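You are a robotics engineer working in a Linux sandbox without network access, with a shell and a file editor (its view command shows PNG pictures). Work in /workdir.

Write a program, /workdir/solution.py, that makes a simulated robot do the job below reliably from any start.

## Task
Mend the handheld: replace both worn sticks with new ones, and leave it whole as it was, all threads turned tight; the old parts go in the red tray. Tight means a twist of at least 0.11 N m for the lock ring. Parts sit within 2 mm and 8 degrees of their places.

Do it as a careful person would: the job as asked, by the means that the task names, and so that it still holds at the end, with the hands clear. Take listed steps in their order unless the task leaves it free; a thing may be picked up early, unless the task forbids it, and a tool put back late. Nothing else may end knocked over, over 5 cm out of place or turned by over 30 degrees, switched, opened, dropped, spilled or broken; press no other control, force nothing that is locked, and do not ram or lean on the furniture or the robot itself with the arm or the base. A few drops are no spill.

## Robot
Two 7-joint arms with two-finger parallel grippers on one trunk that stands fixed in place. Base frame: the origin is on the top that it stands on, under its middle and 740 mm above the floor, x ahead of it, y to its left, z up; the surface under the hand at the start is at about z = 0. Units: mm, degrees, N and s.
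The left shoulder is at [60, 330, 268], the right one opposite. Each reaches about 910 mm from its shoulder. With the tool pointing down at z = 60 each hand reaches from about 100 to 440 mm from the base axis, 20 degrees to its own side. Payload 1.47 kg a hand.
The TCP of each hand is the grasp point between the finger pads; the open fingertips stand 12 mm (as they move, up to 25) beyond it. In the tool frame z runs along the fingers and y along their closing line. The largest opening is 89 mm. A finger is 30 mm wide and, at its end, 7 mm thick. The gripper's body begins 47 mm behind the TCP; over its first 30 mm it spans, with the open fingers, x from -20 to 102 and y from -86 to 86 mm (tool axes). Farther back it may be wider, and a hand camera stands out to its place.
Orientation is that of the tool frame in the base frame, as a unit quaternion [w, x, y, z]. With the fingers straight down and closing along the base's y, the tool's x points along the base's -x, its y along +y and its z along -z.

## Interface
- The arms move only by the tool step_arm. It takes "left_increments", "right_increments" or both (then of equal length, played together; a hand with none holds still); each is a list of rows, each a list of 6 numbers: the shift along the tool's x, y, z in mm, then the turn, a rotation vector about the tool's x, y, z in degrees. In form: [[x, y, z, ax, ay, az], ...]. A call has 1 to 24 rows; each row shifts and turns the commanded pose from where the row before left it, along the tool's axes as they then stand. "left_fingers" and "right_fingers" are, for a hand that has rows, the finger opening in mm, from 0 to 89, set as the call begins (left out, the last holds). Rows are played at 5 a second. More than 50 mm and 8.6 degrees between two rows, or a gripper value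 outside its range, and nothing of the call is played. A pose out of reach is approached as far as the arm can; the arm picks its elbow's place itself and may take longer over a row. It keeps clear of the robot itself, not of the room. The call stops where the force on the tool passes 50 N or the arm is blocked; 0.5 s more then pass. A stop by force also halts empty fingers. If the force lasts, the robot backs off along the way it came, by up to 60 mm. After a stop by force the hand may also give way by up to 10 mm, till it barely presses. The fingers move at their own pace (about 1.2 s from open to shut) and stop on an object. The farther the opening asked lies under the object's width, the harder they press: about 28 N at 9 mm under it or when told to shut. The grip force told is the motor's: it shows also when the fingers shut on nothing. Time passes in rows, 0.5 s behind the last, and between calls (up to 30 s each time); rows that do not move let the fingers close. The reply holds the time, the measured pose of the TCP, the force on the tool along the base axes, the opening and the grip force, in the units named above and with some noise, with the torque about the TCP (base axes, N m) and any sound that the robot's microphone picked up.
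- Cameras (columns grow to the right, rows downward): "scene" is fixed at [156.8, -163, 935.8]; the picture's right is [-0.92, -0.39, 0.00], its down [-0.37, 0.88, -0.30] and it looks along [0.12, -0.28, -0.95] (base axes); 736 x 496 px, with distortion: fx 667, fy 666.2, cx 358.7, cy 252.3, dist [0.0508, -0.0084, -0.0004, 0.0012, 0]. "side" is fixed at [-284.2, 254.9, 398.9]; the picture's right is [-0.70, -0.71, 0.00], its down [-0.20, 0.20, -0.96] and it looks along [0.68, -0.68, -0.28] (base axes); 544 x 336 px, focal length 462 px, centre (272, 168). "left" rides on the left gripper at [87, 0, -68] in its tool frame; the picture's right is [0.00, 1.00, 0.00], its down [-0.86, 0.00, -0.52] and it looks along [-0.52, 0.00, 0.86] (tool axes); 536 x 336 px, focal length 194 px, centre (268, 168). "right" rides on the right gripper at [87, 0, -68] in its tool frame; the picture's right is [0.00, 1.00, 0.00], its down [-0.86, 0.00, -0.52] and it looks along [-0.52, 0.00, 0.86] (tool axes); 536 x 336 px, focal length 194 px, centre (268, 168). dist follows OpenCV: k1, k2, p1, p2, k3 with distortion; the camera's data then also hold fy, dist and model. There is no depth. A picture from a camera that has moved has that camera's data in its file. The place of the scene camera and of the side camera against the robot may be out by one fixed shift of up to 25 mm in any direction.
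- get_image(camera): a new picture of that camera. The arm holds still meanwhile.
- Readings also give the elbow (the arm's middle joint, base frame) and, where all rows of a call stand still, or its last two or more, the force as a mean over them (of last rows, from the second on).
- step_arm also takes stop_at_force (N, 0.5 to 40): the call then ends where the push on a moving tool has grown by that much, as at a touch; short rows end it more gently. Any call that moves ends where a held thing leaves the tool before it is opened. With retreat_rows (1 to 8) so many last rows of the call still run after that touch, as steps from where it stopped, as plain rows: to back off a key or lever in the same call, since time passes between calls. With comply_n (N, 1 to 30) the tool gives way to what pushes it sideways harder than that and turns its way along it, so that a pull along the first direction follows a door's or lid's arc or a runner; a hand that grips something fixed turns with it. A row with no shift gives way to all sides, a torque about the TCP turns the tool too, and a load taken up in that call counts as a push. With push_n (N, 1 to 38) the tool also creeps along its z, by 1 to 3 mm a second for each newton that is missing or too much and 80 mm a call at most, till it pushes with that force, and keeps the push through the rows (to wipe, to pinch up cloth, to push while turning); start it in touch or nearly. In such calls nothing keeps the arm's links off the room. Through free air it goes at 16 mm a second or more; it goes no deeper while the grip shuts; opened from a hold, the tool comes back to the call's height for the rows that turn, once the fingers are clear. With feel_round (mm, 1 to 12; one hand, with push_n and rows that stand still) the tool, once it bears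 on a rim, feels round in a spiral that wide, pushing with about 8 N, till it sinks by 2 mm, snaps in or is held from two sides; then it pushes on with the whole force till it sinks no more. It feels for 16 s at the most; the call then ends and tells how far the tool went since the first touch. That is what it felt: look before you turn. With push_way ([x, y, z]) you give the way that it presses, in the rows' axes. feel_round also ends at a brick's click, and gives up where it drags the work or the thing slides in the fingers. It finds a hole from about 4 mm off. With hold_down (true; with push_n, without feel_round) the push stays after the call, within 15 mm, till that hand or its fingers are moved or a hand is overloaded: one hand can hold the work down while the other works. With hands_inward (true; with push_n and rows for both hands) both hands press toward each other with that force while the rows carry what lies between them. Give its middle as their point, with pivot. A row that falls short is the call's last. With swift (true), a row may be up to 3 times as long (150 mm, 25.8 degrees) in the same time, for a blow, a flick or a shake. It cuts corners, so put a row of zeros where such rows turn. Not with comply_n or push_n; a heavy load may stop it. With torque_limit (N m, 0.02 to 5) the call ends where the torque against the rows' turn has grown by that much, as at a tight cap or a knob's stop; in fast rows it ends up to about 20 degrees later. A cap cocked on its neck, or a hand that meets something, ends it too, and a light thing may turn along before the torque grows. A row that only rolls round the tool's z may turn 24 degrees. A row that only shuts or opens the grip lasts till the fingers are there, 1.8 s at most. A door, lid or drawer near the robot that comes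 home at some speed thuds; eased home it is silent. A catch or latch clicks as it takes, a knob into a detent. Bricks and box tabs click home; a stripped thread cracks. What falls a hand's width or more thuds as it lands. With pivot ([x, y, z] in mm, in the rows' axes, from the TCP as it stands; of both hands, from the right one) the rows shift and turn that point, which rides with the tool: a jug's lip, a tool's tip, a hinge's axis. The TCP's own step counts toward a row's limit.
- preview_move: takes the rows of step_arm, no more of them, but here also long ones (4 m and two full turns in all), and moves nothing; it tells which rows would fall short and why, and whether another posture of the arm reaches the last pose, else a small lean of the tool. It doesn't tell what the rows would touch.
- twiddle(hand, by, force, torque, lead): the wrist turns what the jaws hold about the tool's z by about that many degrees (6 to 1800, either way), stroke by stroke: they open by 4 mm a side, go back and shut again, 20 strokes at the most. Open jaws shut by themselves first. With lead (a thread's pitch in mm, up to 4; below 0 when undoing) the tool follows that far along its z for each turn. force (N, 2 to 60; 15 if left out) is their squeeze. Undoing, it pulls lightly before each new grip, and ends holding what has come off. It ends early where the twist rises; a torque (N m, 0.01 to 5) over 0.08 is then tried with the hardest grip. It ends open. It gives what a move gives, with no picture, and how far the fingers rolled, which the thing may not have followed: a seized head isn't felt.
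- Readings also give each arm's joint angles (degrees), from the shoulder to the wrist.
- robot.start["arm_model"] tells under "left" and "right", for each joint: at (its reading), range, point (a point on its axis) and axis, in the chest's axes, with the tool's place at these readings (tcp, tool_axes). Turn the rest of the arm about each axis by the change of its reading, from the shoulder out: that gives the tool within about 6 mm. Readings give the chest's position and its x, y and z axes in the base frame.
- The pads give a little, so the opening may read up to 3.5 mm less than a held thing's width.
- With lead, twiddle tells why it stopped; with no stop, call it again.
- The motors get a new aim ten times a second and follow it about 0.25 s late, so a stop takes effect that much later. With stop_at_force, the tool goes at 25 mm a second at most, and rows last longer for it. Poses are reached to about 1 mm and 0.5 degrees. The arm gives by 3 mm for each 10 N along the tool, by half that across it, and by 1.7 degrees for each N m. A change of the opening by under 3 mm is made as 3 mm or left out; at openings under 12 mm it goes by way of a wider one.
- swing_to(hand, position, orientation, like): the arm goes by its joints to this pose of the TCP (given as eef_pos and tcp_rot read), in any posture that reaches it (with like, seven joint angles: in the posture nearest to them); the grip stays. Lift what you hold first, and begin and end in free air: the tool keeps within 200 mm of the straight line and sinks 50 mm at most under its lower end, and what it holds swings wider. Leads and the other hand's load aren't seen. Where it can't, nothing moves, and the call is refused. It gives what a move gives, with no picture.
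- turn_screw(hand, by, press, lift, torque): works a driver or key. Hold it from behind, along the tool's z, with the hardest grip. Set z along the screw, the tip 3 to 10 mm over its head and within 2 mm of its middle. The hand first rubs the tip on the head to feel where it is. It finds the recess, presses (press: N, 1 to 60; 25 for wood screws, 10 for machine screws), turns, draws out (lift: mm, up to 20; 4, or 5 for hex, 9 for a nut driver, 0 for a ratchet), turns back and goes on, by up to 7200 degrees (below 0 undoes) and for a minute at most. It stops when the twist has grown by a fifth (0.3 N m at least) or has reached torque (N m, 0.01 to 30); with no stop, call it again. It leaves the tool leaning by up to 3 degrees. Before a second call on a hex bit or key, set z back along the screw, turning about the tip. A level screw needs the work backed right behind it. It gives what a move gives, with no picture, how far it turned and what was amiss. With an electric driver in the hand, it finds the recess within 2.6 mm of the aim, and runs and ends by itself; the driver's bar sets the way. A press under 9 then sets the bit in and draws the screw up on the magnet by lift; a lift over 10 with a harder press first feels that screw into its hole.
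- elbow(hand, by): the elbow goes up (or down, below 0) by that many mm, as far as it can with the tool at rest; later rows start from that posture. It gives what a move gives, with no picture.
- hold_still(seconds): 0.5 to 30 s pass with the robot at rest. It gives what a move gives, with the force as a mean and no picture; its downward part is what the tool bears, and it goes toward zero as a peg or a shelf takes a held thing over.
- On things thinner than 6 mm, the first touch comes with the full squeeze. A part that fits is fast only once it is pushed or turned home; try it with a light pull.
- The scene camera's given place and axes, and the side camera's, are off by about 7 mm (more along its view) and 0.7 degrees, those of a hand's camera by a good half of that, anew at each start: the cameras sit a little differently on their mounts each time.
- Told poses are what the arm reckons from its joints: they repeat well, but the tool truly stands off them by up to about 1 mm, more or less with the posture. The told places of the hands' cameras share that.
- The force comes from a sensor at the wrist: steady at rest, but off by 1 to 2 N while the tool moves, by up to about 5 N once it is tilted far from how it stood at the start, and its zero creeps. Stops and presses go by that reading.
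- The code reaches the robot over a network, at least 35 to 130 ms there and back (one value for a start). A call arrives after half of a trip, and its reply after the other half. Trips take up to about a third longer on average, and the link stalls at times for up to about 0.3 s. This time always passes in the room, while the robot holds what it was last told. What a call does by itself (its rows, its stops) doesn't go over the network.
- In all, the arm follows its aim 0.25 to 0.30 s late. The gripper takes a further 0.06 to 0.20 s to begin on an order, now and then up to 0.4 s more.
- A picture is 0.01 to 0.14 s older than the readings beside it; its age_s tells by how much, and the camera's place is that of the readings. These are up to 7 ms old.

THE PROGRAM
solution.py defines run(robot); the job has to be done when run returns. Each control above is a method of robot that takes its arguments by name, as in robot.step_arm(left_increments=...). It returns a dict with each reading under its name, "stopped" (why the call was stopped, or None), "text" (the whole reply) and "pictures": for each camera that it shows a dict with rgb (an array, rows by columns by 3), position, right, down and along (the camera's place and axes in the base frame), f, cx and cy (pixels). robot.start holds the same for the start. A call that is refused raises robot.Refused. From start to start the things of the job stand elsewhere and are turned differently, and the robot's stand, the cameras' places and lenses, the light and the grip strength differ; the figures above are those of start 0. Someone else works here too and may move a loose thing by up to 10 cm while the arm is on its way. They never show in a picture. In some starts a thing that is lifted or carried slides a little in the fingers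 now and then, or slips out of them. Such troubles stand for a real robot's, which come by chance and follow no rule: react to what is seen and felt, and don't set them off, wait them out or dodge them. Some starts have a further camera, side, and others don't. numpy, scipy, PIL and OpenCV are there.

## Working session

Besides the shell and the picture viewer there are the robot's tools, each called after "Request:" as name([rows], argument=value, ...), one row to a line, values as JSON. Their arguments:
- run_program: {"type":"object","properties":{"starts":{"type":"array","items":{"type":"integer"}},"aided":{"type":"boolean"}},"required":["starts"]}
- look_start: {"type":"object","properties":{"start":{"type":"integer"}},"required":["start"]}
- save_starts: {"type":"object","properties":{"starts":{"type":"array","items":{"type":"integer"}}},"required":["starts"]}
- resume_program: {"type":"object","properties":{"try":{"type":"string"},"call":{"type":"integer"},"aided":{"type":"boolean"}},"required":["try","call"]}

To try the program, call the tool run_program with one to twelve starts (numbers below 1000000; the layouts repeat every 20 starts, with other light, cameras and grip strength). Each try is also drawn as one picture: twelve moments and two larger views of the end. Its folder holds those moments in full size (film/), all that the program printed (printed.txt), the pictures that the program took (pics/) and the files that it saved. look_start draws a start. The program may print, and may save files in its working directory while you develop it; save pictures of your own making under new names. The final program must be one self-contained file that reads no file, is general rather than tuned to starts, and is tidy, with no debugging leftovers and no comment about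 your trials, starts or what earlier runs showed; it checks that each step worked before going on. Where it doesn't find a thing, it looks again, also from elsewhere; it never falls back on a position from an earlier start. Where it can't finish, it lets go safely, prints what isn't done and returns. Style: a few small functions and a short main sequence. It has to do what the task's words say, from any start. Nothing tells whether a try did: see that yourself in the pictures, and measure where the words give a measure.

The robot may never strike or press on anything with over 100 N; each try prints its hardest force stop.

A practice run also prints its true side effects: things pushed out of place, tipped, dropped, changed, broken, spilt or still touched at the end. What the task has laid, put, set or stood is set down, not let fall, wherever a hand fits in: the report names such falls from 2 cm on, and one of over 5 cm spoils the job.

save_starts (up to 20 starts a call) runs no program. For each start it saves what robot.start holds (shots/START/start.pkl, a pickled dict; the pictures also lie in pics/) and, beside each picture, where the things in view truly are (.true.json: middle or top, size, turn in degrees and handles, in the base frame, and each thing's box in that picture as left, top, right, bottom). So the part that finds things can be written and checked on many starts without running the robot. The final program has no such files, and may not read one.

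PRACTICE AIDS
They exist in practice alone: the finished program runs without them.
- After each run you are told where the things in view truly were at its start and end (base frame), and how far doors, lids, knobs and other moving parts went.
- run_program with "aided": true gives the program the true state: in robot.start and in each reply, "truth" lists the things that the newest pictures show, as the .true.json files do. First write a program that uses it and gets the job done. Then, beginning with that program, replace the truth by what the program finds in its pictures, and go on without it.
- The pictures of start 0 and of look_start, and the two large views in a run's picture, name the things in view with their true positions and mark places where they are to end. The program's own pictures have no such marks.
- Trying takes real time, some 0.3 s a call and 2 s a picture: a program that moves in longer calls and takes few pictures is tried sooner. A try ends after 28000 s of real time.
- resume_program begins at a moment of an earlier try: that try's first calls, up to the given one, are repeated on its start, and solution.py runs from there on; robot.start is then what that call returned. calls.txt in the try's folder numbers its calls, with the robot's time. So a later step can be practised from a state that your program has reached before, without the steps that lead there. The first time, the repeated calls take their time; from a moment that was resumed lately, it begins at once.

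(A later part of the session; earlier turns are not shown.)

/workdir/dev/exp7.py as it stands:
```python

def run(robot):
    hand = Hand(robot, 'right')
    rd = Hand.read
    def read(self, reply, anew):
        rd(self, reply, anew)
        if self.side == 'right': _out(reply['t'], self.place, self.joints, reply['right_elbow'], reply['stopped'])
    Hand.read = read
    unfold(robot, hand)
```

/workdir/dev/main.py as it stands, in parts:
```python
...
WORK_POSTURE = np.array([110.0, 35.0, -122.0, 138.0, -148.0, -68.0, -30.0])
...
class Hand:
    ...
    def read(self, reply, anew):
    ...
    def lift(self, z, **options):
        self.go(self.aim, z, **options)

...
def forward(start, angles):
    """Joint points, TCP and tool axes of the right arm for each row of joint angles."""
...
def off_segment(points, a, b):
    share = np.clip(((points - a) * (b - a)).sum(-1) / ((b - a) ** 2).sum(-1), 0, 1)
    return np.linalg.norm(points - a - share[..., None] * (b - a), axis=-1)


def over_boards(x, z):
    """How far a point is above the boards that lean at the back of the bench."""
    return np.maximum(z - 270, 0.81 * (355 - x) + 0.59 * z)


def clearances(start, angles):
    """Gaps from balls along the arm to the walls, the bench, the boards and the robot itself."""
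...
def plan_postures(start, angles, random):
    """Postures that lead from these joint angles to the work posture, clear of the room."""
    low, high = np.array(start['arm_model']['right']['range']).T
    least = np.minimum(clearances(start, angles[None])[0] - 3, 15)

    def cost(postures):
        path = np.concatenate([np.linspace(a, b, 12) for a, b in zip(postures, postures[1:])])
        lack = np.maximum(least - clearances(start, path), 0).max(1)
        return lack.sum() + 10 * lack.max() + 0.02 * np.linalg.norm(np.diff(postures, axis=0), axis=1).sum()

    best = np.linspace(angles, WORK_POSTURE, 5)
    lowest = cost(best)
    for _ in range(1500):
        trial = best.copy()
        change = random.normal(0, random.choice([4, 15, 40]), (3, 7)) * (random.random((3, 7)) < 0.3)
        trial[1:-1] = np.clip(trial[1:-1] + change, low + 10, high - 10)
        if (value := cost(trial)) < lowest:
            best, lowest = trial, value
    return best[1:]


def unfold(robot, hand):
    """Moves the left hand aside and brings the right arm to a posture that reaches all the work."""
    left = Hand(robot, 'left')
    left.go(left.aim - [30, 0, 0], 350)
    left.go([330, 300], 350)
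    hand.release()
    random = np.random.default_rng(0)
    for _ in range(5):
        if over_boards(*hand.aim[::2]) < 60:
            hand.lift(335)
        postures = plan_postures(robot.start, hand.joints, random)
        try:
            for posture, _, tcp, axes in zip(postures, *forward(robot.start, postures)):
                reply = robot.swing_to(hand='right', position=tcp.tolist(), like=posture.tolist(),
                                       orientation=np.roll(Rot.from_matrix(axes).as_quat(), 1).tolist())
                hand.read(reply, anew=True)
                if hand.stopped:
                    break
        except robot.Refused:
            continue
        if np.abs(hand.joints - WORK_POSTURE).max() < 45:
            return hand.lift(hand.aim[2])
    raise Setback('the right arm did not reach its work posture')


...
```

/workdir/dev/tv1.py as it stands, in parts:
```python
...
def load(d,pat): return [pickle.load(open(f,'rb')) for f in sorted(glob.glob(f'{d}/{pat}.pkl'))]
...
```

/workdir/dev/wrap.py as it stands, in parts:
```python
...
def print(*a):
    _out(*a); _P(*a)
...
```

View /workdir/runs/038_start1171/film.png

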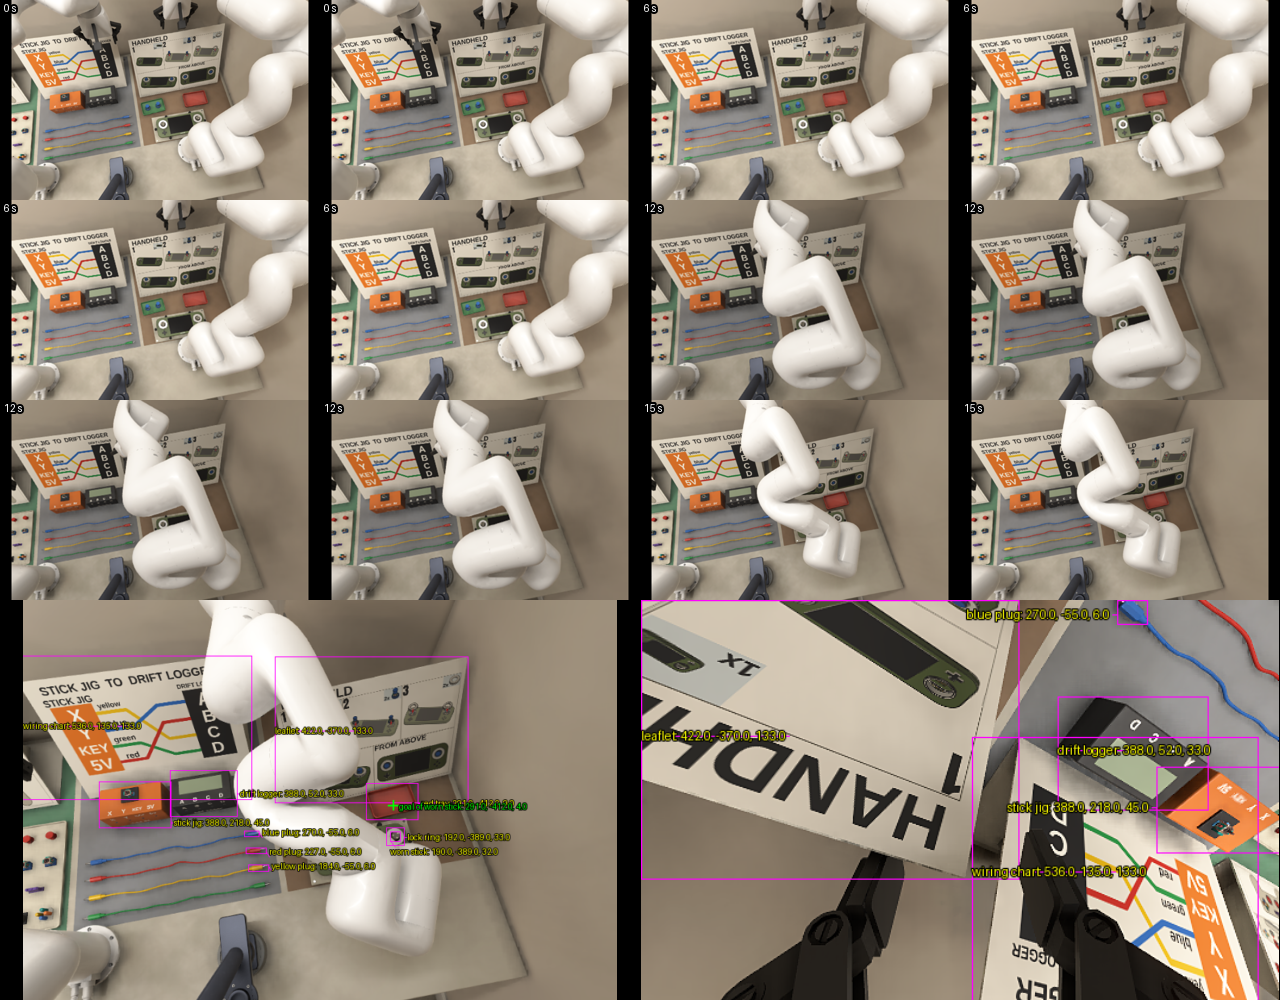

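```bash
cd /workdir; cat dev/poses.py; python3 - <<'E'
import json,glob
for s in list(range(20))+[1171]:
    seen={}
    for f in glob.glob(f'shots/{s}/pics/*.true.json'):
        d=json.load(open(f))
        for x in (d if isinstance(d,list) else d.get('things',d)):
            if x['name'] in('leaflet','wiring chart','handheld'): seen[x['name']]={k:v for k,v in x.items() if k in('centre','size','yaw','tilt','top')}
    print(s,seen)
E
```

```text
import sys,glob,pickle,json,numpy as np
sys.path.insert(0,'dev'); import main as M
from scipy.spatial.transform import Rotation as Rot
np.set_printoptions(precision=0,suppress=True,linewidth=200)
rows=[]
for f in glob.glob('shots/*/start.pkl'):
    n=int(f.split('/')[1]); s=pickle.load(open(f,'rb'))
    R=Rot.from_quat(np.roll(s['right_tcp_rot'],-1)).as_matrix()
    rows.append((n%20,n,s['right_eef_pos'],R[2,2],s['right_joint angles'],s['left_eef_pos'],M.clearances(s,np.array([s['right_joint angles']])).min()))
sel=set(map(int,sys.argv[1:]))
for r in sorted(rows):
    if not sel or r[0] in sel: print(r[0],r[1],np.array(r[2]),round(r[3],2),np.array(r[4]),'L',np.array(r[5]),round(r[6]))
0 {'wiring chart': {'centre': [586.0, 135.0, 133.0], 'size': [420.0, 193.0, 265.0], 'yaw': -90.0, 'tilt': 0}, 'handheld': {'centre': [230.0, -305.0, 20.0], 'size': [230.0, 94.0, 24.0], 'yaw': -90.0, 'tilt': 0}, 'leaflet': {'centre': [568.0, -347.0, 133.0], 'size': [420.0, 193.0, 265.0], 'yaw': -88.0, 'tilt': 0}}
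1 {'handheld': {'centre': [230.0, -205.0, 20.0], 'size': [230.0, 94.0, 24.0], 'yaw': -90.0, 'tilt': 0}, 'leaflet': {'centre': [550.0, -244.0, 133.0], 'size': [420.0, 193.0, 265.0], 'yaw': -90.0, 'tilt': 0}}
2 {'handheld': {'centre': [230.0, -205.0, 20.0], 'size': [230.0, 94.0, 24.0], 'yaw': -90.0, 'tilt': 0}, 'leaflet': {'centre': [584.0, -235.0, 133.0], 'size': [420.0, 193.0, 265.0], 'yaw': -90.0, 'tilt': 0}}
3 {'wiring chart': {'centre': [636.0, 135.0, 133.0], 'size': [420.0, 193.0, 265.0], 'yaw': -90.0, 'tilt': 0}}
4 {'handheld': {'centre': [230.0, -205.0, 20.0], 'size': [230.0, 94.0, 24.0], 'yaw': -90.0, 'tilt': 0}, 'leaflet': {'centre': [564.0, -250.0, 133.0], 'size': [420.0, 193.0, 265.0], 'yaw': -90.0, 'tilt': 0}}
5 {'leaflet': {'centre': [587.0, -290.0, 133.0], 'size': [420.0, 193.0, 265.0], 'yaw': -95.0, 'tilt': 0}, 'handheld': {'centre': [280.0, -255.0, 20.0], 'size': [230.0, 94.0, 24.0], 'yaw': -90.0, 'tilt': 0}}
6 {'leaflet': {'centre': [606.0, -251.0, 133.0], 'size': [420.0, 193.0, 265.0], 'yaw': -90.0, 'tilt': 0}, 'handheld': {'centre': [280.0, -205.0, 20.0], 'size': [230.0, 94.0, 24.0], 'yaw': -90.0, 'tilt': 0}}
7 {'handheld': {'centre': [280.0, -305.0, 20.0], 'size': [230.0, 94.0, 24.0], 'yaw': -90.0, 'tilt': 0}, 'wiring chart': {'centre': [636.0, 135.0, 133.0], 'size': [420.0, 193.0, 265.0], 'yaw': -90.0, 'tilt': 0}}
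8 {'leaflet': {'centre': [611.0, -265.0, 133.0], 'size': [420.0, 193.0, 265.0], 'yaw': -89.0, 'tilt': 0}, 'handheld': {'centre': [280.0, -205.0, 20.0], 'size': [230.0, 94.0, 24.0], 'yaw': -90.0, 'tilt': 0}, 'wiring chart': {'centre': [636.0, 235.0, 133.0], 'size': [420.0, 193.0, 265.0], 'yaw': -90.0, 'tilt': 0}}
9 {'wiring chart': {'centre': [636.0, 185.0, 133.0], 'size': [420.0, 193.0, 265.0], 'yaw': -90.0, 'tilt': 0}, 'leaflet': {'centre': [583.0, -265.0, 133.0], 'size': [420.0, 193.0, 265.0], 'yaw': -96.0, 'tilt': 0}}
10 {'wiring chart': {'centre': [586.0, 135.0, 133.0], 'size': [420.0, 193.0, 265.0], 'yaw': -90.0, 'tilt': 0}, 'leaflet': {'centre': [581.0, -369.0, 133.0], 'size': [420.0, 193.0, 265.0], 'yaw': -90.0, 'tilt': 0}, 'handheld': {'centre': [230.0, -305.0, 20.0], 'size': [230.0, 94.0, 24.0], 'yaw': -90.0, 'tilt': 0}}
11 {'leaflet': {'centre': [464.0, -340.0, 133.0], 'size': [420.0, 193.0, 265.0], 'yaw': -88.0, 'tilt': 0}, 'wiring chart': {'centre': [536.0, 135.0, 133.0], 'size': [420.0, 193.0, 265.0], 'yaw': -90.0, 'tilt': 0}}
12 {'leaflet': {'centre': [559.0, -251.0, 133.0], 'size': [420.0, 193.0, 265.0], 'yaw': -92.0, 'tilt': 0}, 'handheld': {'centre': [230.0, -205.0, 20.0], 'size': [230.0, 94.0, 24.0], 'yaw': -90.0, 'tilt': 0}, 'wiring chart': {'centre': [586.0, 235.0, 133.0], 'size': [420.0, 193.0, 265.0], 'yaw': -90.0, 'tilt': 0}}
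13 {'leaflet': {'centre': [475.0, -247.0, 133.0], 'size': [420.0, 193.0, 265.0], 'yaw': -86.0, 'tilt': 0}, 'wiring chart': {'centre': [536.0, 235.0, 133.0], 'size': [420.0, 193.0, 265.0], 'yaw': -90.0, 'tilt': 0}, 'handheld': {'centre': [180.0, -205.0, 20.0], 'size': [230.0, 94.0, 24.0], 'yaw': -90.0, 'tilt': 0}}
14 {'leaflet': {'centre': [571.0, -264.0, 133.0], 'size': [420.0, 193.0, 265.0], 'yaw': -92.0, 'tilt': 0}, 'handheld': {'centre': [230.0, -205.0, 20.0], 'size': [230.0, 94.0, 24.0], 'yaw': -90.0, 'tilt': 0}, 'wiring chart': {'centre': [586.0, 235.0, 133.0], 'size': [420.0, 193.0, 265.0], 'yaw': -90.0, 'tilt': 0}}
15 {'leaflet': {'centre': [514.0, -226.0, 133.0], 'size': [420.0, 193.0, 265.0], 'yaw': -88.0, 'tilt': 0}, 'handheld': {'centre': [230.0, -205.0, 20.0], 'size': [230.0, 94.0, 24.0], 'yaw': -90.0, 'tilt': 0}, 'wiring chart': {'centre': [586.0, 235.0, 133.0], 'size': [420.0, 193.0, 265.0], 'yaw': -90.0, 'tilt': 0}}
16 {'leaflet': {'centre': [571.0, -261.0, 133.0], 'size': [420.0, 193.0, 265.0], 'yaw': -87.0, 'tilt': 0}, 'wiring chart': {'centre': [636.0, 185.0, 133.0], 'size': [420.0, 193.0, 265.0], 'yaw': -90.0, 'tilt': 0}, 'handheld': {'centre': [280.0, -255.0, 20.0], 'size': [230.0, 94.0, 24.0], 'yaw': -90.0, 'tilt': 0}}
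17 {'leaflet': {'centre': [537.0, -216.0, 133.0], 'size': [420.0, 193.0, 265.0], 'yaw': -94.0, 'tilt': 0}, 'handheld': {'centre': [230.0, -205.0, 20.0], 'size': [230.0, 94.0, 24.0], 'yaw': -90.0, 'tilt': 0}, 'wiring chart': {'centre': [586.0, 235.0, 133.0], 'size': [420.0, 193.0, 265.0], 'yaw': -90.0, 'tilt': 0}}
18 {'leaflet': {'centre': [523.0, -255.0, 133.0], 'size': [420.0, 193.0, 265.0], 'yaw': -91.0, 'tilt': 0}, 'wiring chart': {'centre': [586.0, 185.0, 133.0], 'size': [420.0, 193.0, 265.0], 'yaw': -90.0, 'tilt': 0}, 'handheld': {'centre': [230.0, -255.0, 20.0], 'size': [230.0, 94.0, 24.0], 'yaw': -90.0, 'tilt': 0}}
19 {'leaflet': {'centre': [527.0, -318.0, 133.0], 'size': [420.0, 193.0, 265.0], 'yaw': -90.0, 'tilt': 0}, 'wiring chart': {'centre': [586.0, 185.0, 133.0], 'size': [420.0, 193.0, 265.0], 'yaw': -90.0, 'tilt': 0}, 'handheld': {'centre': [230.0, -255.0, 20.0], 'size': [230.0, 94.0, 24.0], 'yaw': -90.0, 'tilt': 0}}
1171 {'leaflet': {'centre': [464.0, -340.0, 133.0], 'size': [420.0, 193.0, 265.0], 'yaw': -88.0, 'tilt': 0}, 'wiring chart': {'centre': [536.0, 135.0, 133.0], 'size': [420.0, 193.0, 265.0], 'yaw': -90.0, 'tilt': 0}}
```

```bash
cd /workdir; ls shots/1171/pics; cat shots/1171/pics/000_scene.json; python3 -c "
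from PIL import Image
im=Image.open('shots/1171/pics/000_scene.png'); im.resize((im.width*2,im.height*2)).save('v/a.png')"
```

```text
000_left.json
000_left.png
000_left.true.json
000_right.json
000_right.png
000_right.true.json
000_scene.json
000_scene.png
000_scene.true.json
000_side.json
000_side.png
000_side.true.json
{"position": [-19.2, -149.3, 905.4], "right": [-0.1698, -0.9855, 0.0], "down": [-0.9155, 0.1578, -0.3701], "along": [0.3647, -0.0628, -0.929], "f": 455.5, "cx": 358.7, "cy": 252.3, "fy": 455.0, "dist": [0.0508, -0.0084, -0.0004, 0.0012, 0], "model": "radial", "age_s": 0.076}
```

View /workdir/v/a.png

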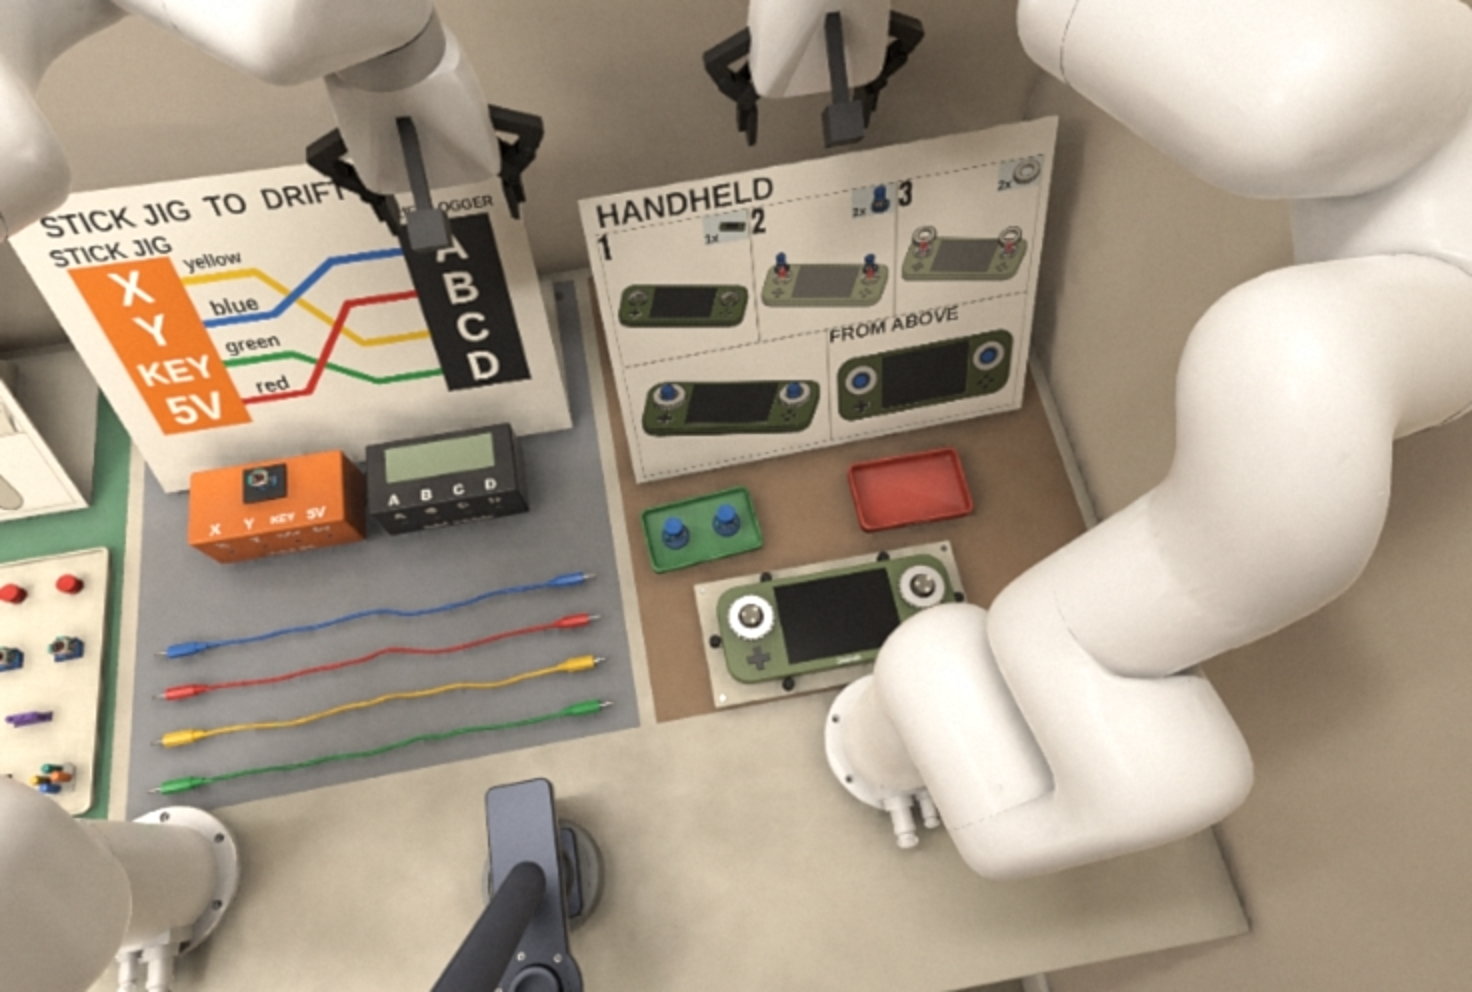

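```bash
cd /workdir; python3 - <<'E'
import json,numpy as np,cv2,pickle,sys
c=json.load(open('shots/1171/pics/000_scene.json'))
K=np.array([[c['f'],0,c['cx']],[0,c['fy'],c['cy']],[0,0,1]])
A=np.array([c['right'],c['down'],c['along']]);P=np.array(c['position'])
for name,(u,v),z in [('TL',(580,200),265),('TR',(1058,116),265),('BL',(638,482),0),('BR',(1020,408),0),('chart BR',(570,428),0),('chart BL',(165,492),0)]:
    n=cv2.undistortPoints(np.array([[[u/2,v/2]]]),K,np.array(c['dist']))[0,0]
    d=np.r_[n,1]@A; print(name,(P+d*(z-P[2])/d[2]).round())
sys.path.insert(0,'dev'); import main as M
s=pickle.load(open('shots/1171/start.pkl','rb'))
j,t,a=M.forward(s,M.WORK_POSTURE[None]); print(j.round(),t,a.round(2))
print(M.clearances(s,M.WORK_POSTURE[None]).round().reshape(-1)[:54].reshape(6,9))
E
python3 dev/poses.py 11 13
```

```text
TL [ 533. -123.  265.]
TR [ 549. -556.  265.]
BL [ 377. -130.    0.]
BR [ 393. -561.    0.]
chart BR [454. -65.   0.]
chart BL [450. 364.   0.]
[[[  60. -330.  268.]
  [  60. -330.  268.]
  [   3. -172.  508.]
  [  52. -178.  524.]
  [ 363. -321.  445.]
  [ 363. -321.  445.]
  [ 295. -280.  351.]]] [[ 290.97152868 -277.88817767  201.10713582]] [[[-1.    0.03 -0.03]
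  [ 0.03  1.    0.02]
  [ 0.03  0.01 -1.  ]]]
[[182. 135.  74. 160. 241. 121. 188. 217. 167.]
 [163. 260. 341. 345. 304. 424. 367. 348. 398.]
 [458. 327. 182. 295. 316. 319. 409. 328. 330.]
 [299. 285. 255. 196. 132. 130. 152.  81.  81.]
 [420. 295. 156. 195. 166. 167. 251. 142. 143.]
 [ 61. 235. 404. 358. 330. 407. 312. 351. 384.]]
11 11 [ 550. -330.  334.] -1.0 [ 104.  -30.  -84.   96.  -30.   88. -158.] L [463.  -8. 334.] -95
11 31 [ 434. -330.  282.] -1.0 [  51.  -29.  -42.  127.  -19.   76. -162.] L [455. -82. 282.] -75
11 51 [ 434. -330.  313.] -1.0 [  59.  -32.  -46.  122.  -23.   82. -159.] L [385. -74. 314.] -96
11 71 [ 550. -330.  227.] -1.0 [ 104.  -31.  -91.  111.  -32.   72. -156.] L [460. -48. 227.] -103
11 91 [ 550. -330.  332.] -1.0 [ 104.  -30.  -84.   96.  -30.   88. -158.] L [388. -54. 332.] -94
11 111 [ 550. -330.  336.] -1.0 [ 105.  -32.  -83.   95.  -31.   89. -156.] L [390. -41. 336.] -100
11 131 [ 434. -330.  227.] -1.0 [-38. -22.  34. 135.  14.  64. 168.] L [457. -67. 227.] 42
11 151 [ 434. -330.  297.] -1.0 [-61. -34.  48. 125.  25.  80. 157.] L [517.  -4. 297.] 64
11 171 [ 550. -330.  350.] -1.0 [ 105.  -29.  -85.   93.  -29.   90. -159.] L [463.  -7. 350.] -88
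11 251 [ 549. -330.  226.] -1.0 [ 104.  -31.  -91.  111.  -32.   72. -156.] L [460. -51. 227.] -104
11 1011 [ 550. -330.  330.] -1.0 [ 103.  -27.  -86.   96.  -27.   86. -160.] L [389. -48. 330.] -82
11 1031 [ 434. -330.  226.] -1.0 [-36. -22.  33. 135.  13.  64. 169.] L [461. -43. 227.] 42
11 1051 [ 434. -330.  277.] -1.0 [  51.  -29.  -42.  128.  -20.   75. -162.] L [455. -82. 276.] -75
11 1071 [ 550. -330.  275.] -1.0 [-102.  -26.   88.  105.   27.   77.  160.] L [461. -35. 275.] -23
11 1091 [ 550. -331.  263.] -1.0 [ 102.  -26.  -90.  107.  -27.   75. -160.] L [462. -25. 263.] -84
11 1111 [ 550. -330.  330.] -1.0 [ 103.  -27.  -86.   97.  -27.   86. -160.] L [387. -58. 330.] -84
11 1131 [ 434. -330.  226.] -1.0 [-36. -22.  33. 135.  13.  64. 169.] L [461. -37. 227.] 42
11 1151 [ 550. -330.  227.] -1.0 [ 104.  -31.  -91.  111.  -32.   72. -156.] L [458. -73. 227.] -103
11 1171 [ 550. -331.  286.] -1.0 [ 102.  -25.  -88.  104.  -26.   78. -160.] L [510. -30. 286.] -81
11 1191 [ 550. -331.  341.] -1.0 [ 105.  -30.  -84.   94.  -29.   89. -158.] L [385. -72. 340.] -92
13 13 [ 434. -330.  271.] -1.0 [-42. -25.  36. 129.  15.  72. 166.] L [462. -15. 271.] 68
13 33 [ 434. -330.  226.] -1.0 [  89.   70. -118.  130.   57.   96.  131.] L [457. -74. 227.] 15
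13 53 [ 434. -330.  256.] -1.0 [-28. -22.  25. 132.  10.  68. 172.] L [458. -60. 256.] 59
13 73 [ 549. -330.  321.] -1.0 [-102.  -22.   89.   98.   22.   83.  163.] L [463. -16. 322.] 21
13 93 [ 550. -330.  294.] -1.0 [-102.  -25.   88.  103.   25.   79.  161.] L [387. -60. 294.] -7
13 133 [ 434. -330.  252.] -1.0 [  87.   70. -121.  127.   55.  100.  131.] L [461. -38. 252.] 23
13 173 [ 434. -330.  226.] -1.0 [  89.   70. -118.  130.   57.   96.  132.] L [459. -54. 227.] 16
13 1013 [ 550. -330.  301.] -1.0 [-102.  -26.   87.  101.   26.   81.  160.] L [388. -53. 301.] 1
13 1033 [ 549. -330.  334.] -1.0 [-103.  -18.   91.   97.   18.   84.  166.] L [462. -26. 334.] 33
13 1053 [ 434. -330.  216.] -1.0 [  94.   61. -116.  132.   52.   88.  136.] L [463. -19. 356.] 7
13 1073 [ 550. -330.  333.] -1.0 [-103.  -24.   87.   96.   24.   86.  162.] L [391. -29. 333.] 34
13 1113 [ 550. -330.  319.] -1.0 [-102.  -22.   89.   99.   22.   82.  163.] L [387. -56. 319.] 19
13 1133 [ 434. -330.  271.] -1.0 [-23. -21.  20. 130.   8.  70. 173.] L [455. -85. 271.] 68
13 1153 [ 434. -330.  227.] -1.0 [  88.   72. -118.  130.   58.   98.  131.] L [460. -48. 227.] 18
13 1173 [ 434. -330.  226.] -1.0 [  89.   70. -118.  130.   57.   96.  132.] L [458. -66. 227.] 15
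13 1193 [ 550. -330.  325.] -1.0 [-102.  -22.   88.   98.   22.   83.  163.] L [390. -43. 325.] 25
```

```bash
cd /workdir; python3 - <<'E'
import numpy as np,pickle,sys
sys.path.insert(0,'dev'); import main as M
np.set_printoptions(precision=0,suppress=True,linewidth=200)
s=pickle.load(open('shots/1171/start.pkl','rb'))
q=np.array([102.9,-24.2,-86.9,96.,-24.2,85.7,-161.6])
P=M.plan_postures(s,q,np.random.default_rng(0)); print(P)
act=np.array([q,[110.3,-2.3,-72.7,96.4,-33.2,66.7,-141.9],[132.3,27.1,-105.7,106.3,-53.7,36.3,-103.4],[121.8,34.9,-117.3,125.9,-118.2,-34.1,-57.3],M.WORK_POSTURE])
for a,b in zip(act,act[1:]):
    path=np.linspace(a,b,8); j,t,ax=M.forward(s,path); c=M.clearances(s,path)
    for i in range(8): print(t[i],(ax[i][:,2]*100),'boards',c[i,36:45],'min',c[i].min().round())
    print()
E
```

```text
[[ 117.   -4.  -78.   96.  -35.   67. -141.]
 [ 133.   26. -106.  106.  -55.   37. -103.]
 [ 122.   34. -117.  125. -120.  -33.  -56.]
 [ 110.   35. -122.  138. -148.  -68.  -30.]]
[ 549. -331.  335.] [   0.    0. -100.] boards [358. 259. 212. 150.  85.  85. 121.  35.  35.] min -73.0
[ 559. -303.  351.] [   8.   -5. -100.] boards [364. 268. 223. 166.  98. 104. 122.  50.  52.] min -56.0
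[ 567. -272.  366.] [ 16. -10. -98.] boards [369. 277. 231. 179. 109. 121. 124.  64.  69.] min -38.0
[ 572. -239.  381.] [ 24. -13. -96.] boards [375. 287. 237. 190. 120. 137. 127.  77.  84.] min -20.0
[ 574. -203.  393.] [ 32. -16. -93.] boards [381. 296. 240. 199. 129. 150. 130.  89.  98.] min -2.0
[ 574. -166.  404.] [ 40. -18. -90.] boards [387. 305. 241. 206. 137. 161. 135. 100. 110.] min 16.0
[ 570. -126.  413.] [ 47. -18. -86.] boards [393. 315. 239. 209. 142. 170. 139. 108. 120.] min 33.0
[563. -86. 420.] [ 54. -18. -82.] boards [398. 324. 235. 210. 145. 175. 145. 115. 127.] min 51.0

[563. -86. 420.] [ 54. -18. -82.] boards [398. 324. 235. 210. 145. 175. 145. 115. 127.] min 51.0
[576. -82. 419.] [ 61. -23. -76.] boards [403. 322. 226. 200. 139. 173. 128. 113. 127.] min 40.0
[587. -78. 424.] [ 68. -27. -68.] boards [410. 323. 221. 194. 139. 174. 114. 118. 133.] min 28.0
[594. -73. 433.] [ 75. -30. -60.] boards [417. 326. 220. 192. 144. 178. 109. 128. 143.] min 19.0
[597. -67. 448.] [ 81. -31. -50.] boards [426. 331. 222. 193. 154. 187. 111. 144. 157.] min 14.0
[597. -60. 466.] [ 86. -31. -41.] boards [435. 339. 228. 198. 169. 198. 117. 163. 175.] min 13.0
[592. -51. 488.] [ 91. -29. -31.] boards [445. 349. 238. 206. 187. 212. 128. 186. 197.] min 17.0
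[583. -41. 513.] [ 94. -26. -21.] boards [456. 361. 251. 217. 209. 229. 143. 212. 221.] min 27.0

[583. -41. 513.] [ 94. -26. -21.] boards [456. 361. 251. 217. 209. 229. 143. 212. 221.] min 27.0
[594. -35. 509.] [ 98. -17. -14.] boards [454. 352. 236. 204. 201. 223. 134. 209. 218.] min 18.0
[598. -31. 492.] [ 99.  -6. -12.] boards [453. 345. 222. 184. 181. 207. 116. 191. 202.] min 17.0
[595. -30. 462.] [ 99.   4. -16.] boards [451. 338. 209. 160. 151. 181.  90. 160. 173.] min 19.0
[584. -38. 422.] [ 96.  12. -25.] boards [449. 332. 199. 138. 114. 147.  63. 118. 132.] min 26.0
[565. -55. 375.] [ 91.  17. -38.] boards [447. 326. 190. 131.  74. 107.  62.  71.  85.] min 43.0
[536. -83. 327.] [ 83.  18. -53.] boards [445. 322. 183. 129.  74.  66.  72.  23.  35.] min 23.0
[ 496. -119.  282.] [ 71.  16. -69.] boards [443. 318. 178. 135.  84.  59.  95.  28.  17.] min 17.0

[ 496. -119.  282.] [ 71.  16. -69.] boards [443. 318. 178. 135.  84.  59.  95.  28.  17.] min 17.0
[ 475. -145.  260.] [ 63.  14. -77.] boards [440. 314. 172. 136.  88.  62. 108.  32.  22.] min 22.0
[ 450. -171.  241.] [ 54.  11. -84.] boards [436. 309. 168. 141.  95.  69. 125.  41.  31.] min 31.0
[ 422. -197.  226.] [ 44.   8. -89.] boards [433. 306. 164. 148. 104.  80. 146.  54.  44.] min 44.0
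[ 392. -220.  214.] [ 33.   6. -94.] boards [430. 303. 160. 157. 117.  96. 170.  71.  63.] min 54.0
[ 359. -242.  205.] [ 22.   4. -98.] boards [426. 300. 158. 168. 131. 117. 195.  92.  86.] min 56.0
[ 326. -261.  201.] [  10.    2. -100.] boards [423. 297. 157. 181. 148. 140. 223. 116. 113.] min 58.0
[ 291. -278.  201.] [  -3.    2. -100.] boards [420. 295. 156. 195. 166. 167. 251. 142. 143.] min 36.0
```

```bash
cd /workdir; python3 - <<'E'
import re
p='dev/main.py'; s=open(p).read()
s=s.replace("return np.maximum(z - 270, 0.81 * (355 - x) + 0.59 * z)","return np.maximum(z - 290, 0.92 * (340 - x) + 0.39 * z)")
s=s.replace("""        if over_boards(*hand.aim[::2]) < 60:
            hand.lift(335)""","""        if over_boards(*hand.aim[::2]) < 45:
            hand.lift(345)""")
open(p,'w').write(s)
E
cat > dev/tplan.py <<'E'
import numpy as np,pickle,sys,glob
sys.path.insert(0,'dev'); import main as M
from multiprocessing import Pool
from scipy.optimize import least_squares
np.set_printoptions(precision=0,suppress=True,linewidth=200)
def one(n):
    s=pickle.load(open(f'shots/{n}/start.pkl','rb'))
    q=np.array(s['right_joint angles']); p=np.array(s['right_eef_pos']); lifted=''
    if M.over_boards(*p[::2])<45:
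        _,t0,a0=M.forward(s,q[None]); goal=np.r_[t0[0,:2],345]; q0=q.copy()
        def f(x):
            _,t,a=M.forward(s,x[None]); return np.r_[t[0]-goal,200*(a[0]-a0[0]).ravel(),0.02*(x-q0)]
        q=least_squares(f,q).x; lifted='lifted'
    P=np.r_[q[None],M.plan_postures(s,q,np.random.default_rng(0))]
    path=np.concatenate([np.linspace(a,b,40) for a,b in zip(P,P[1:])])
    least=np.minimum(M.clearances(s,q[None])[0]-3,15); c=M.clearances(s,path)
    lack=(least-c); k=np.unravel_index(lack.argmax(),lack.shape)[1]
    j,t,a=M.forward(s,path)
    tips=t[:,None]+np.array([[0,35,25],[0,-35,25],[87,0,-68],[0,86,-47],[0,-86,-47]])@a.transpose(0,2,1)
    x,z=tips[...,0],tips[...,2]
    d=M.off_segment(np.dstack([x,0*x,z]),np.array([360.,0,0]),np.array([505.,0,266])); d=np.minimum(d,M.off_segment(np.dstack([x,0*x,z]),np.array([640.,0,266]),np.array([505.,0,266])))
    return n%20,n,p,lifted,round(lack.max()),divmod(k,9),'tip gap',round(d.min()),'xmax',round(t[:,0].max()),'ymax',round(t[:,1].max()),'len',round(np.linalg.norm(np.diff(P,axis=0),axis=1).sum())
if __name__=='__main__':
    ns=sorted((int(f.split('/')[1]) for f in glob.glob('shots/*/start.pkl')),key=lambda n:(n%20,n))
    if sys.argv[1:]: ns=[n for n in ns if str(n%20) in sys.argv[1:]]
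    for r in Pool().map(one,ns): print(*r)
E
nproc; time python3 dev/tplan.py
```

```text
2
0 0 [ 271. -376.  346.]  6 (np.int64(4), np.int64(8)) tip gap 74 xmax 575 ymax 32 len 422
0 20 [ 389. -464.  329.]  0 (np.int64(0), np.int64(6)) tip gap 85 xmax 587 ymax 42 len 408
1 1 [ 258. -384.  278.]  -1 (np.int64(0), np.int64(0)) tip gap 76 xmax 586 ymax 36 len 423
1 21 [ 329. -368.  315.]  0 (np.int64(0), np.int64(0)) tip gap 88 xmax 593 ymax 24 len 412
1 41 [ 352. -374.  356.]  0 (np.int64(2), np.int64(7)) tip gap 82 xmax 598 ymax 56 len 408
2 2 [ 253. -387.  248.]  1 (np.int64(4), np.int64(7)) tip gap 80 xmax 559 ymax -19 len 402
2 22 [ 259. -384.  322.]  -1 (np.int64(2), np.int64(7)) tip gap 75 xmax 595 ymax 42 len 404
3 3 [ 377. -473.  332.]  0 (np.int64(4), np.int64(2)) tip gap 86 xmax 593 ymax 28 len 407
3 23 [ 450. -487.  309.] lifted 1 (np.int64(4), np.int64(7)) tip gap 76 xmax 596 ymax 51 len 400
3 43 [ 393. -425.  314.]  -2 (np.int64(4), np.int64(2)) tip gap 78 xmax 579 ymax 48 len 511
3 63 [ 348. -405.  335.]  0 (np.int64(4), np.int64(7)) tip gap 71 xmax 506 ymax 51 len 443
4 4 [ 312. -342.  254.]  0 (np.int64(4), np.int64(2)) tip gap 85 xmax 592 ymax 61 len 433
4 24 [ 314. -384.  331.]  -1 (np.int64(4), np.int64(2)) tip gap 82 xmax 584 ymax 55 len 410
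5 5 [ 384. -436.  290.]  -1 (np.int64(4), np.int64(2)) tip gap 83 xmax 591 ymax 58 len 474
5 25 [ 360. -444.  250.]  -3 (np.int64(0), np.int64(2)) tip gap 90 xmax 595 ymax -30 len 453
6 6 [ 261. -382.  345.]  0 (np.int64(0), np.int64(0)) tip gap 81 xmax 573 ymax 72 len 416
6 26 [ 301. -352.  319.]  2 (np.int64(4), np.int64(8)) tip gap 79 xmax 583 ymax 57 len 414
7 7 [ 251. -389.  265.]  0 (np.int64(0), np.int64(5)) tip gap 88 xmax 590 ymax 53 len 407
7 27 [ 348. -430.  358.]  0 (np.int64(0), np.int64(0)) tip gap 100 xmax 597 ymax 61 len 401
8 8 [ 361. -401.  356.]  10 (np.int64(4), np.int64(8)) tip gap 64 xmax 593 ymax -54 len 445
8 28 [ 274. -373.  342.]  -2 (np.int64(0), np.int64(0)) tip gap 81 xmax 590 ymax 64 len 418
9 9 [ 386. -441.  357.]  -2 (np.int64(0), np.int64(8)) tip gap 97 xmax 583 ymax 21 len 428
9 29 [ 396. -446.  356.]  -1 (np.int64(0), np.int64(0)) tip gap 84 xmax 587 ymax 31 len 413
10 10 [ 390. -439.  334.]  0 (np.int64(0), np.int64(0)) tip gap 108 xmax 585 ymax 40 len 429
10 30 [ 417. -486.  258.] lifted 0 (np.int64(2), np.int64(7)) tip gap 88 xmax 597 ymax 36 len 400
10 50 [ 400. -467.  338.]  0 (np.int64(0), np.int64(6)) tip gap 92 xmax 588 ymax 54 len 390
11 11 [ 550. -330.  334.] lifted -3 (np.int64(4), np.int64(8)) tip gap 54 xmax 593 ymax 40 len 290
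11 31 [ 434. -330.  282.] lifted -3 (np.int64(0), np.int64(0)) tip gap 58 xmax 580 ymax 33 len 294
11 51 [ 434. -330.  313.] lifted 0 (np.int64(2), np.int64(8)) tip gap 67 xmax 595 ymax 48 len 285
11 71 [ 550. -330.  227.] lifted 0 (np.int64(4), np.int64(8)) tip gap 54 xmax 599 ymax 58 len 290
11 91 [ 550. -330.  332.] lifted 0 (np.int64(2), np.int64(7)) tip gap 54 xmax 601 ymax 46 len 278
11 111 [ 550. -330.  336.]  -2 (np.int64(4), np.int64(7)) tip gap 44 xmax 597 ymax 36 len 287
11 131 [ 434. -330.  227.] lifted -3 (np.int64(2), np.int64(8)) tip gap 64 xmax 593 ymax 66 len 393
11 151 [ 434. -330.  297.] lifted 0 (np.int64(2), np.int64(7)) tip gap 77 xmax 597 ymax 62 len 417
11 171 [ 550. -330.  350.]  -2 (np.int64(0), np.int64(0)) tip gap 59 xmax 595 ymax 46 len 310
11 251 [ 549. -330.  226.] lifted -1 (np.int64(1), np.int64(4)) tip gap 54 xmax 599 ymax 46 len 291
11 1011 [ 550. -330.  330.] lifted 0 (np.int64(2), np.int64(7)) tip gap 54 xmax 599 ymax 35 len 300
11 1031 [ 434. -330.  226.] lifted 0 (np.int64(4), np.int64(7)) tip gap 70 xmax 576 ymax 44 len 391
11 1051 [ 434. -330.  277.] lifted -3 (np.int64(0), np.int64(0)) tip gap 58 xmax 581 ymax 33 len 294
11 1071 [ 550. -330.  275.] lifted 14 (np.int64(4), np.int64(7)) tip gap 54 xmax 585 ymax -96 len 514
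11 1091 [ 550. -331.  263.] lifted 1 (np.int64(4), np.int64(8)) tip gap 54 xmax 592 ymax 29 len 292
11 1111 [ 550. -330.  330.] lifted 0 (np.int64(4), np.int64(8)) tip gap 54 xmax 597 ymax 46 len 278
11 1131 [ 434. -330.  226.] lifted 0 (np.int64(4), np.int64(7)) tip gap 81 xmax 593 ymax 21 len 395
11 1151 [ 550. -330.  227.] lifted 0 (np.int64(2), np.int64(7)) tip gap 54 xmax 602 ymax 47 len 292
11 1171 [ 550. -331.  286.] lifted 3 (np.int64(4), np.int64(8)) tip gap 53 xmax 579 ymax 28 len 341
11 1191 [ 550. -331.  341.]  8 (np.int64(4), np.int64(5)) tip gap 50 xmax 596 ymax 35 len 283
12 12 [ 290. -361.  260.]  -2 (np.int64(4), np.int64(2)) tip gap 81 xmax 579 ymax 43 len 446
12 32 [ 272. -375.  296.]  0 (np.int64(4), np.int64(8)) tip gap 81 xmax 587 ymax -4 len 403
13 13 [ 434. -330.  271.] lifted -2 (np.int64(2), np.int64(8)) tip gap 57 xmax 592 ymax 40 len 398
13 33 [ 434. -330.  226.] lifted 0 (np.int64(4), np.int64(8)) tip gap 73 xmax 539 ymax 19 len 337
13 53 [ 434. -330.  256.] lifted -2 (np.int64(4), np.int64(7)) tip gap 69 xmax 592 ymax 50 len 383
13 73 [ 549. -330.  321.] lifted -3 (np.int64(2), np.int64(8)) tip gap 54 xmax 588 ymax 63 len 479
13 93 [ 550. -330.  294.] lifted 10 (np.int64(4), np.int64(8)) tip gap 54 xmax 588 ymax -34 len 495
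13 133 [ 434. -330.  252.] lifted 9 (np.int64(4), np.int64(7)) tip gap 62 xmax 511 ymax -161 len 357
13 173 [ 434. -330.  226.] lifted 13 (np.int64(4), np.int64(7)) tip gap 59 xmax 528 ymax -13 len 356
13 1013 [ 550. -330.  301.] lifted 15 (np.int64(4), np.int64(8)) tip gap 54 xmax 582 ymax -143 len 511
13 1033 [ 549. -330.  334.] lifted -2 (np.int64(2), np.int64(8)) tip gap 54 xmax 585 ymax 30 len 478
13 1053 [ 434. -330.  216.] lifted 25 (np.int64(4), np.int64(8)) tip gap 45 xmax 570 ymax 20 len 384
13 1073 [ 550. -330.  333.] lifted 13 (np.int64(4), np.int64(8)) tip gap 54 xmax 588 ymax -93 len 515
13 1113 [ 550. -330.  319.] lifted -9 (np.int64(4), np.int64(7)) tip gap 54 xmax 577 ymax 55 len 457
13 1133 [ 434. -330.  271.] lifted -1 (np.int64(2), np.int64(8)) tip gap 70 xmax 592 ymax 24 len 387
13 1153 [ 434. -330.  227.] lifted 12 (np.int64(4), np.int64(7)) tip gap 59 xmax 523 ymax -105 len 353
13 1173 [ 434. -330.  226.] lifted 7 (np.int64(4), np.int64(7)) tip gap 66 xmax 511 ymax -50 len 348
13 1193 [ 550. -330.  325.] lifted -1 (np.int64(2), np.int64(8)) tip gap 54 xmax 596 ymax 33 len 475
14 14 [ 262. -381.  293.]  0 (np.int64(0), np.int64(5)) tip gap 74 xmax 589 ymax 43 len 402
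14 34 [ 307. -393.  332.]  0 (np.int64(4), np.int64(7)) tip gap 81 xmax 587 ymax -17 len 401
15 15 [ 303. -350.  314.]  -2 (np.int64(4), np.int64(7)) tip gap 83 xmax 588 ymax -4 len 419
15 35 [ 342. -380.  358.]  -1 (np.int64(0), np.int64(0)) tip gap 78 xmax 576 ymax 64 len 501
16 16 [ 403. -436.  357.]  4 (np.int64(4), np.int64(7)) tip gap 65 xmax 580 ymax 20 len 426
16 36 [ 384. -444.  357.]  0 (np.int64(0), np.int64(0)) tip gap 78 xmax 576 ymax 65 len 400
17 17 [ 333. -372.  262.]  -1 (np.int64(0), np.int64(0)) tip gap 79 xmax 587 ymax 25 len 419
17 37 [ 285. -365.  270.]  8 (np.int64(4), np.int64(8)) tip gap 65 xmax 595 ymax -53 len 455
18 18 [ 293. -358.  292.]  0 (np.int64(2), np.int64(7)) tip gap 76 xmax 593 ymax 27 len 414
18 38 [ 353. -402.  357.]  -3 (np.int64(0), np.int64(5)) tip gap 76 xmax 588 ymax 33 len 390
18 58 [ 253. -388.  274.]  7 (np.int64(4), np.int64(8)) tip gap 73 xmax 586 ymax 7 len 407
19 19 [ 288. -363.  328.]  0 (np.int64(0), np.int64(0)) tip gap 85 xmax 594 ymax 20 len 400
19 39 [ 264. -380.  350.]  4 (np.int64(4), np.int64(8)) tip gap 72 xmax 589 ymax 24 len 410
19 59 [ 259. -385.  335.]  -1 (np.int64(0), np.int64(5)) tip gap 69 xmax 563 ymax 59 len 405
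real	0m24.382s
user	0m46.451s
sys	0m0.157s
```

```bash
cd /workdir; sed -i 's/for _ in range(1500):/for _ in range(3000):/' dev/main.py; python3 dev/tplan.py 11 13 | awk '{print $1,$2,$(NF-11),$(NF-10),$(NF-9),$(NF-6)}' | tr '\n' ';'; cat dev/main.py dev/wrap.py dev/exp7.py > solution.py
```

```text
11 11 0 (np.int64(4), np.int64(8)) 54;11 31 0 (np.int64(4), np.int64(5)) 54;11 51 3 (np.int64(4), np.int64(5)) 56;11 71 -3 (np.int64(2), np.int64(7)) 54;11 91 0 (np.int64(2), np.int64(8)) 54;11 111 0 (np.int64(2), np.int64(7)) 45;11 131 0 (np.int64(4), np.int64(7)) 68;11 151 4 (np.int64(4), np.int64(8)) 74;11 171 1 (np.int64(4), np.int64(8)) 59;11 251 0 (np.int64(2), np.int64(8)) 54;11 1011 -2 (np.int64(4), np.int64(8)) 54;11 1031 0 (np.int64(4), np.int64(7)) 73;11 1051 0 (np.int64(4), np.int64(5)) 54;11 1071 15 (np.int64(4), np.int64(7)) 54;11 1091 -1 (np.int64(2), np.int64(8)) 54;11 1111 1 (np.int64(4), np.int64(8)) 54;11 1131 2 (np.int64(4), np.int64(7)) 79;11 1151 -2 (np.int64(2), np.int64(8)) 54;11 1171 -1 (np.int64(1), np.int64(7)) 54;11 1191 2 (np.int64(4), np.int64(8)) 50;13 13 0 (np.int64(0), np.int64(0)) 72;13 33 -1 (np.int64(5), np.int64(0)) 76;13 53 -1 (np.int64(4), np.int64(7)) 64;13 73 -3 (np.int64(2), np.int64(8)) 54;13 93 -5 (np.int64(4), np.int64(8)) 54;13 133 9 (np.int64(4), np.int64(7)) 62;13 173 13 (np.int64(4), np.int64(7)) 59;13 1013 15 (np.int64(4), np.int64(8)) 54;13 1033 7 (np.int64(4), np.int64(8)) 54;13 1053 28 (np.int64(4), np.int64(8)) 37;13 1073 -1 (np.int64(4), np.int64(8)) 54;13 1113 0 (np.int64(2), np.int64(8)) 54;13 1133 0 (np.int64(2), np.int64(8)) 78;13 1153 14 (np.int64(4), np.int64(7)) 57;13 1173 8 (np.int64(4), np.int64(7)) 63;13 1193 -1 (np.int64(2), np.int64(8)) 54;
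```

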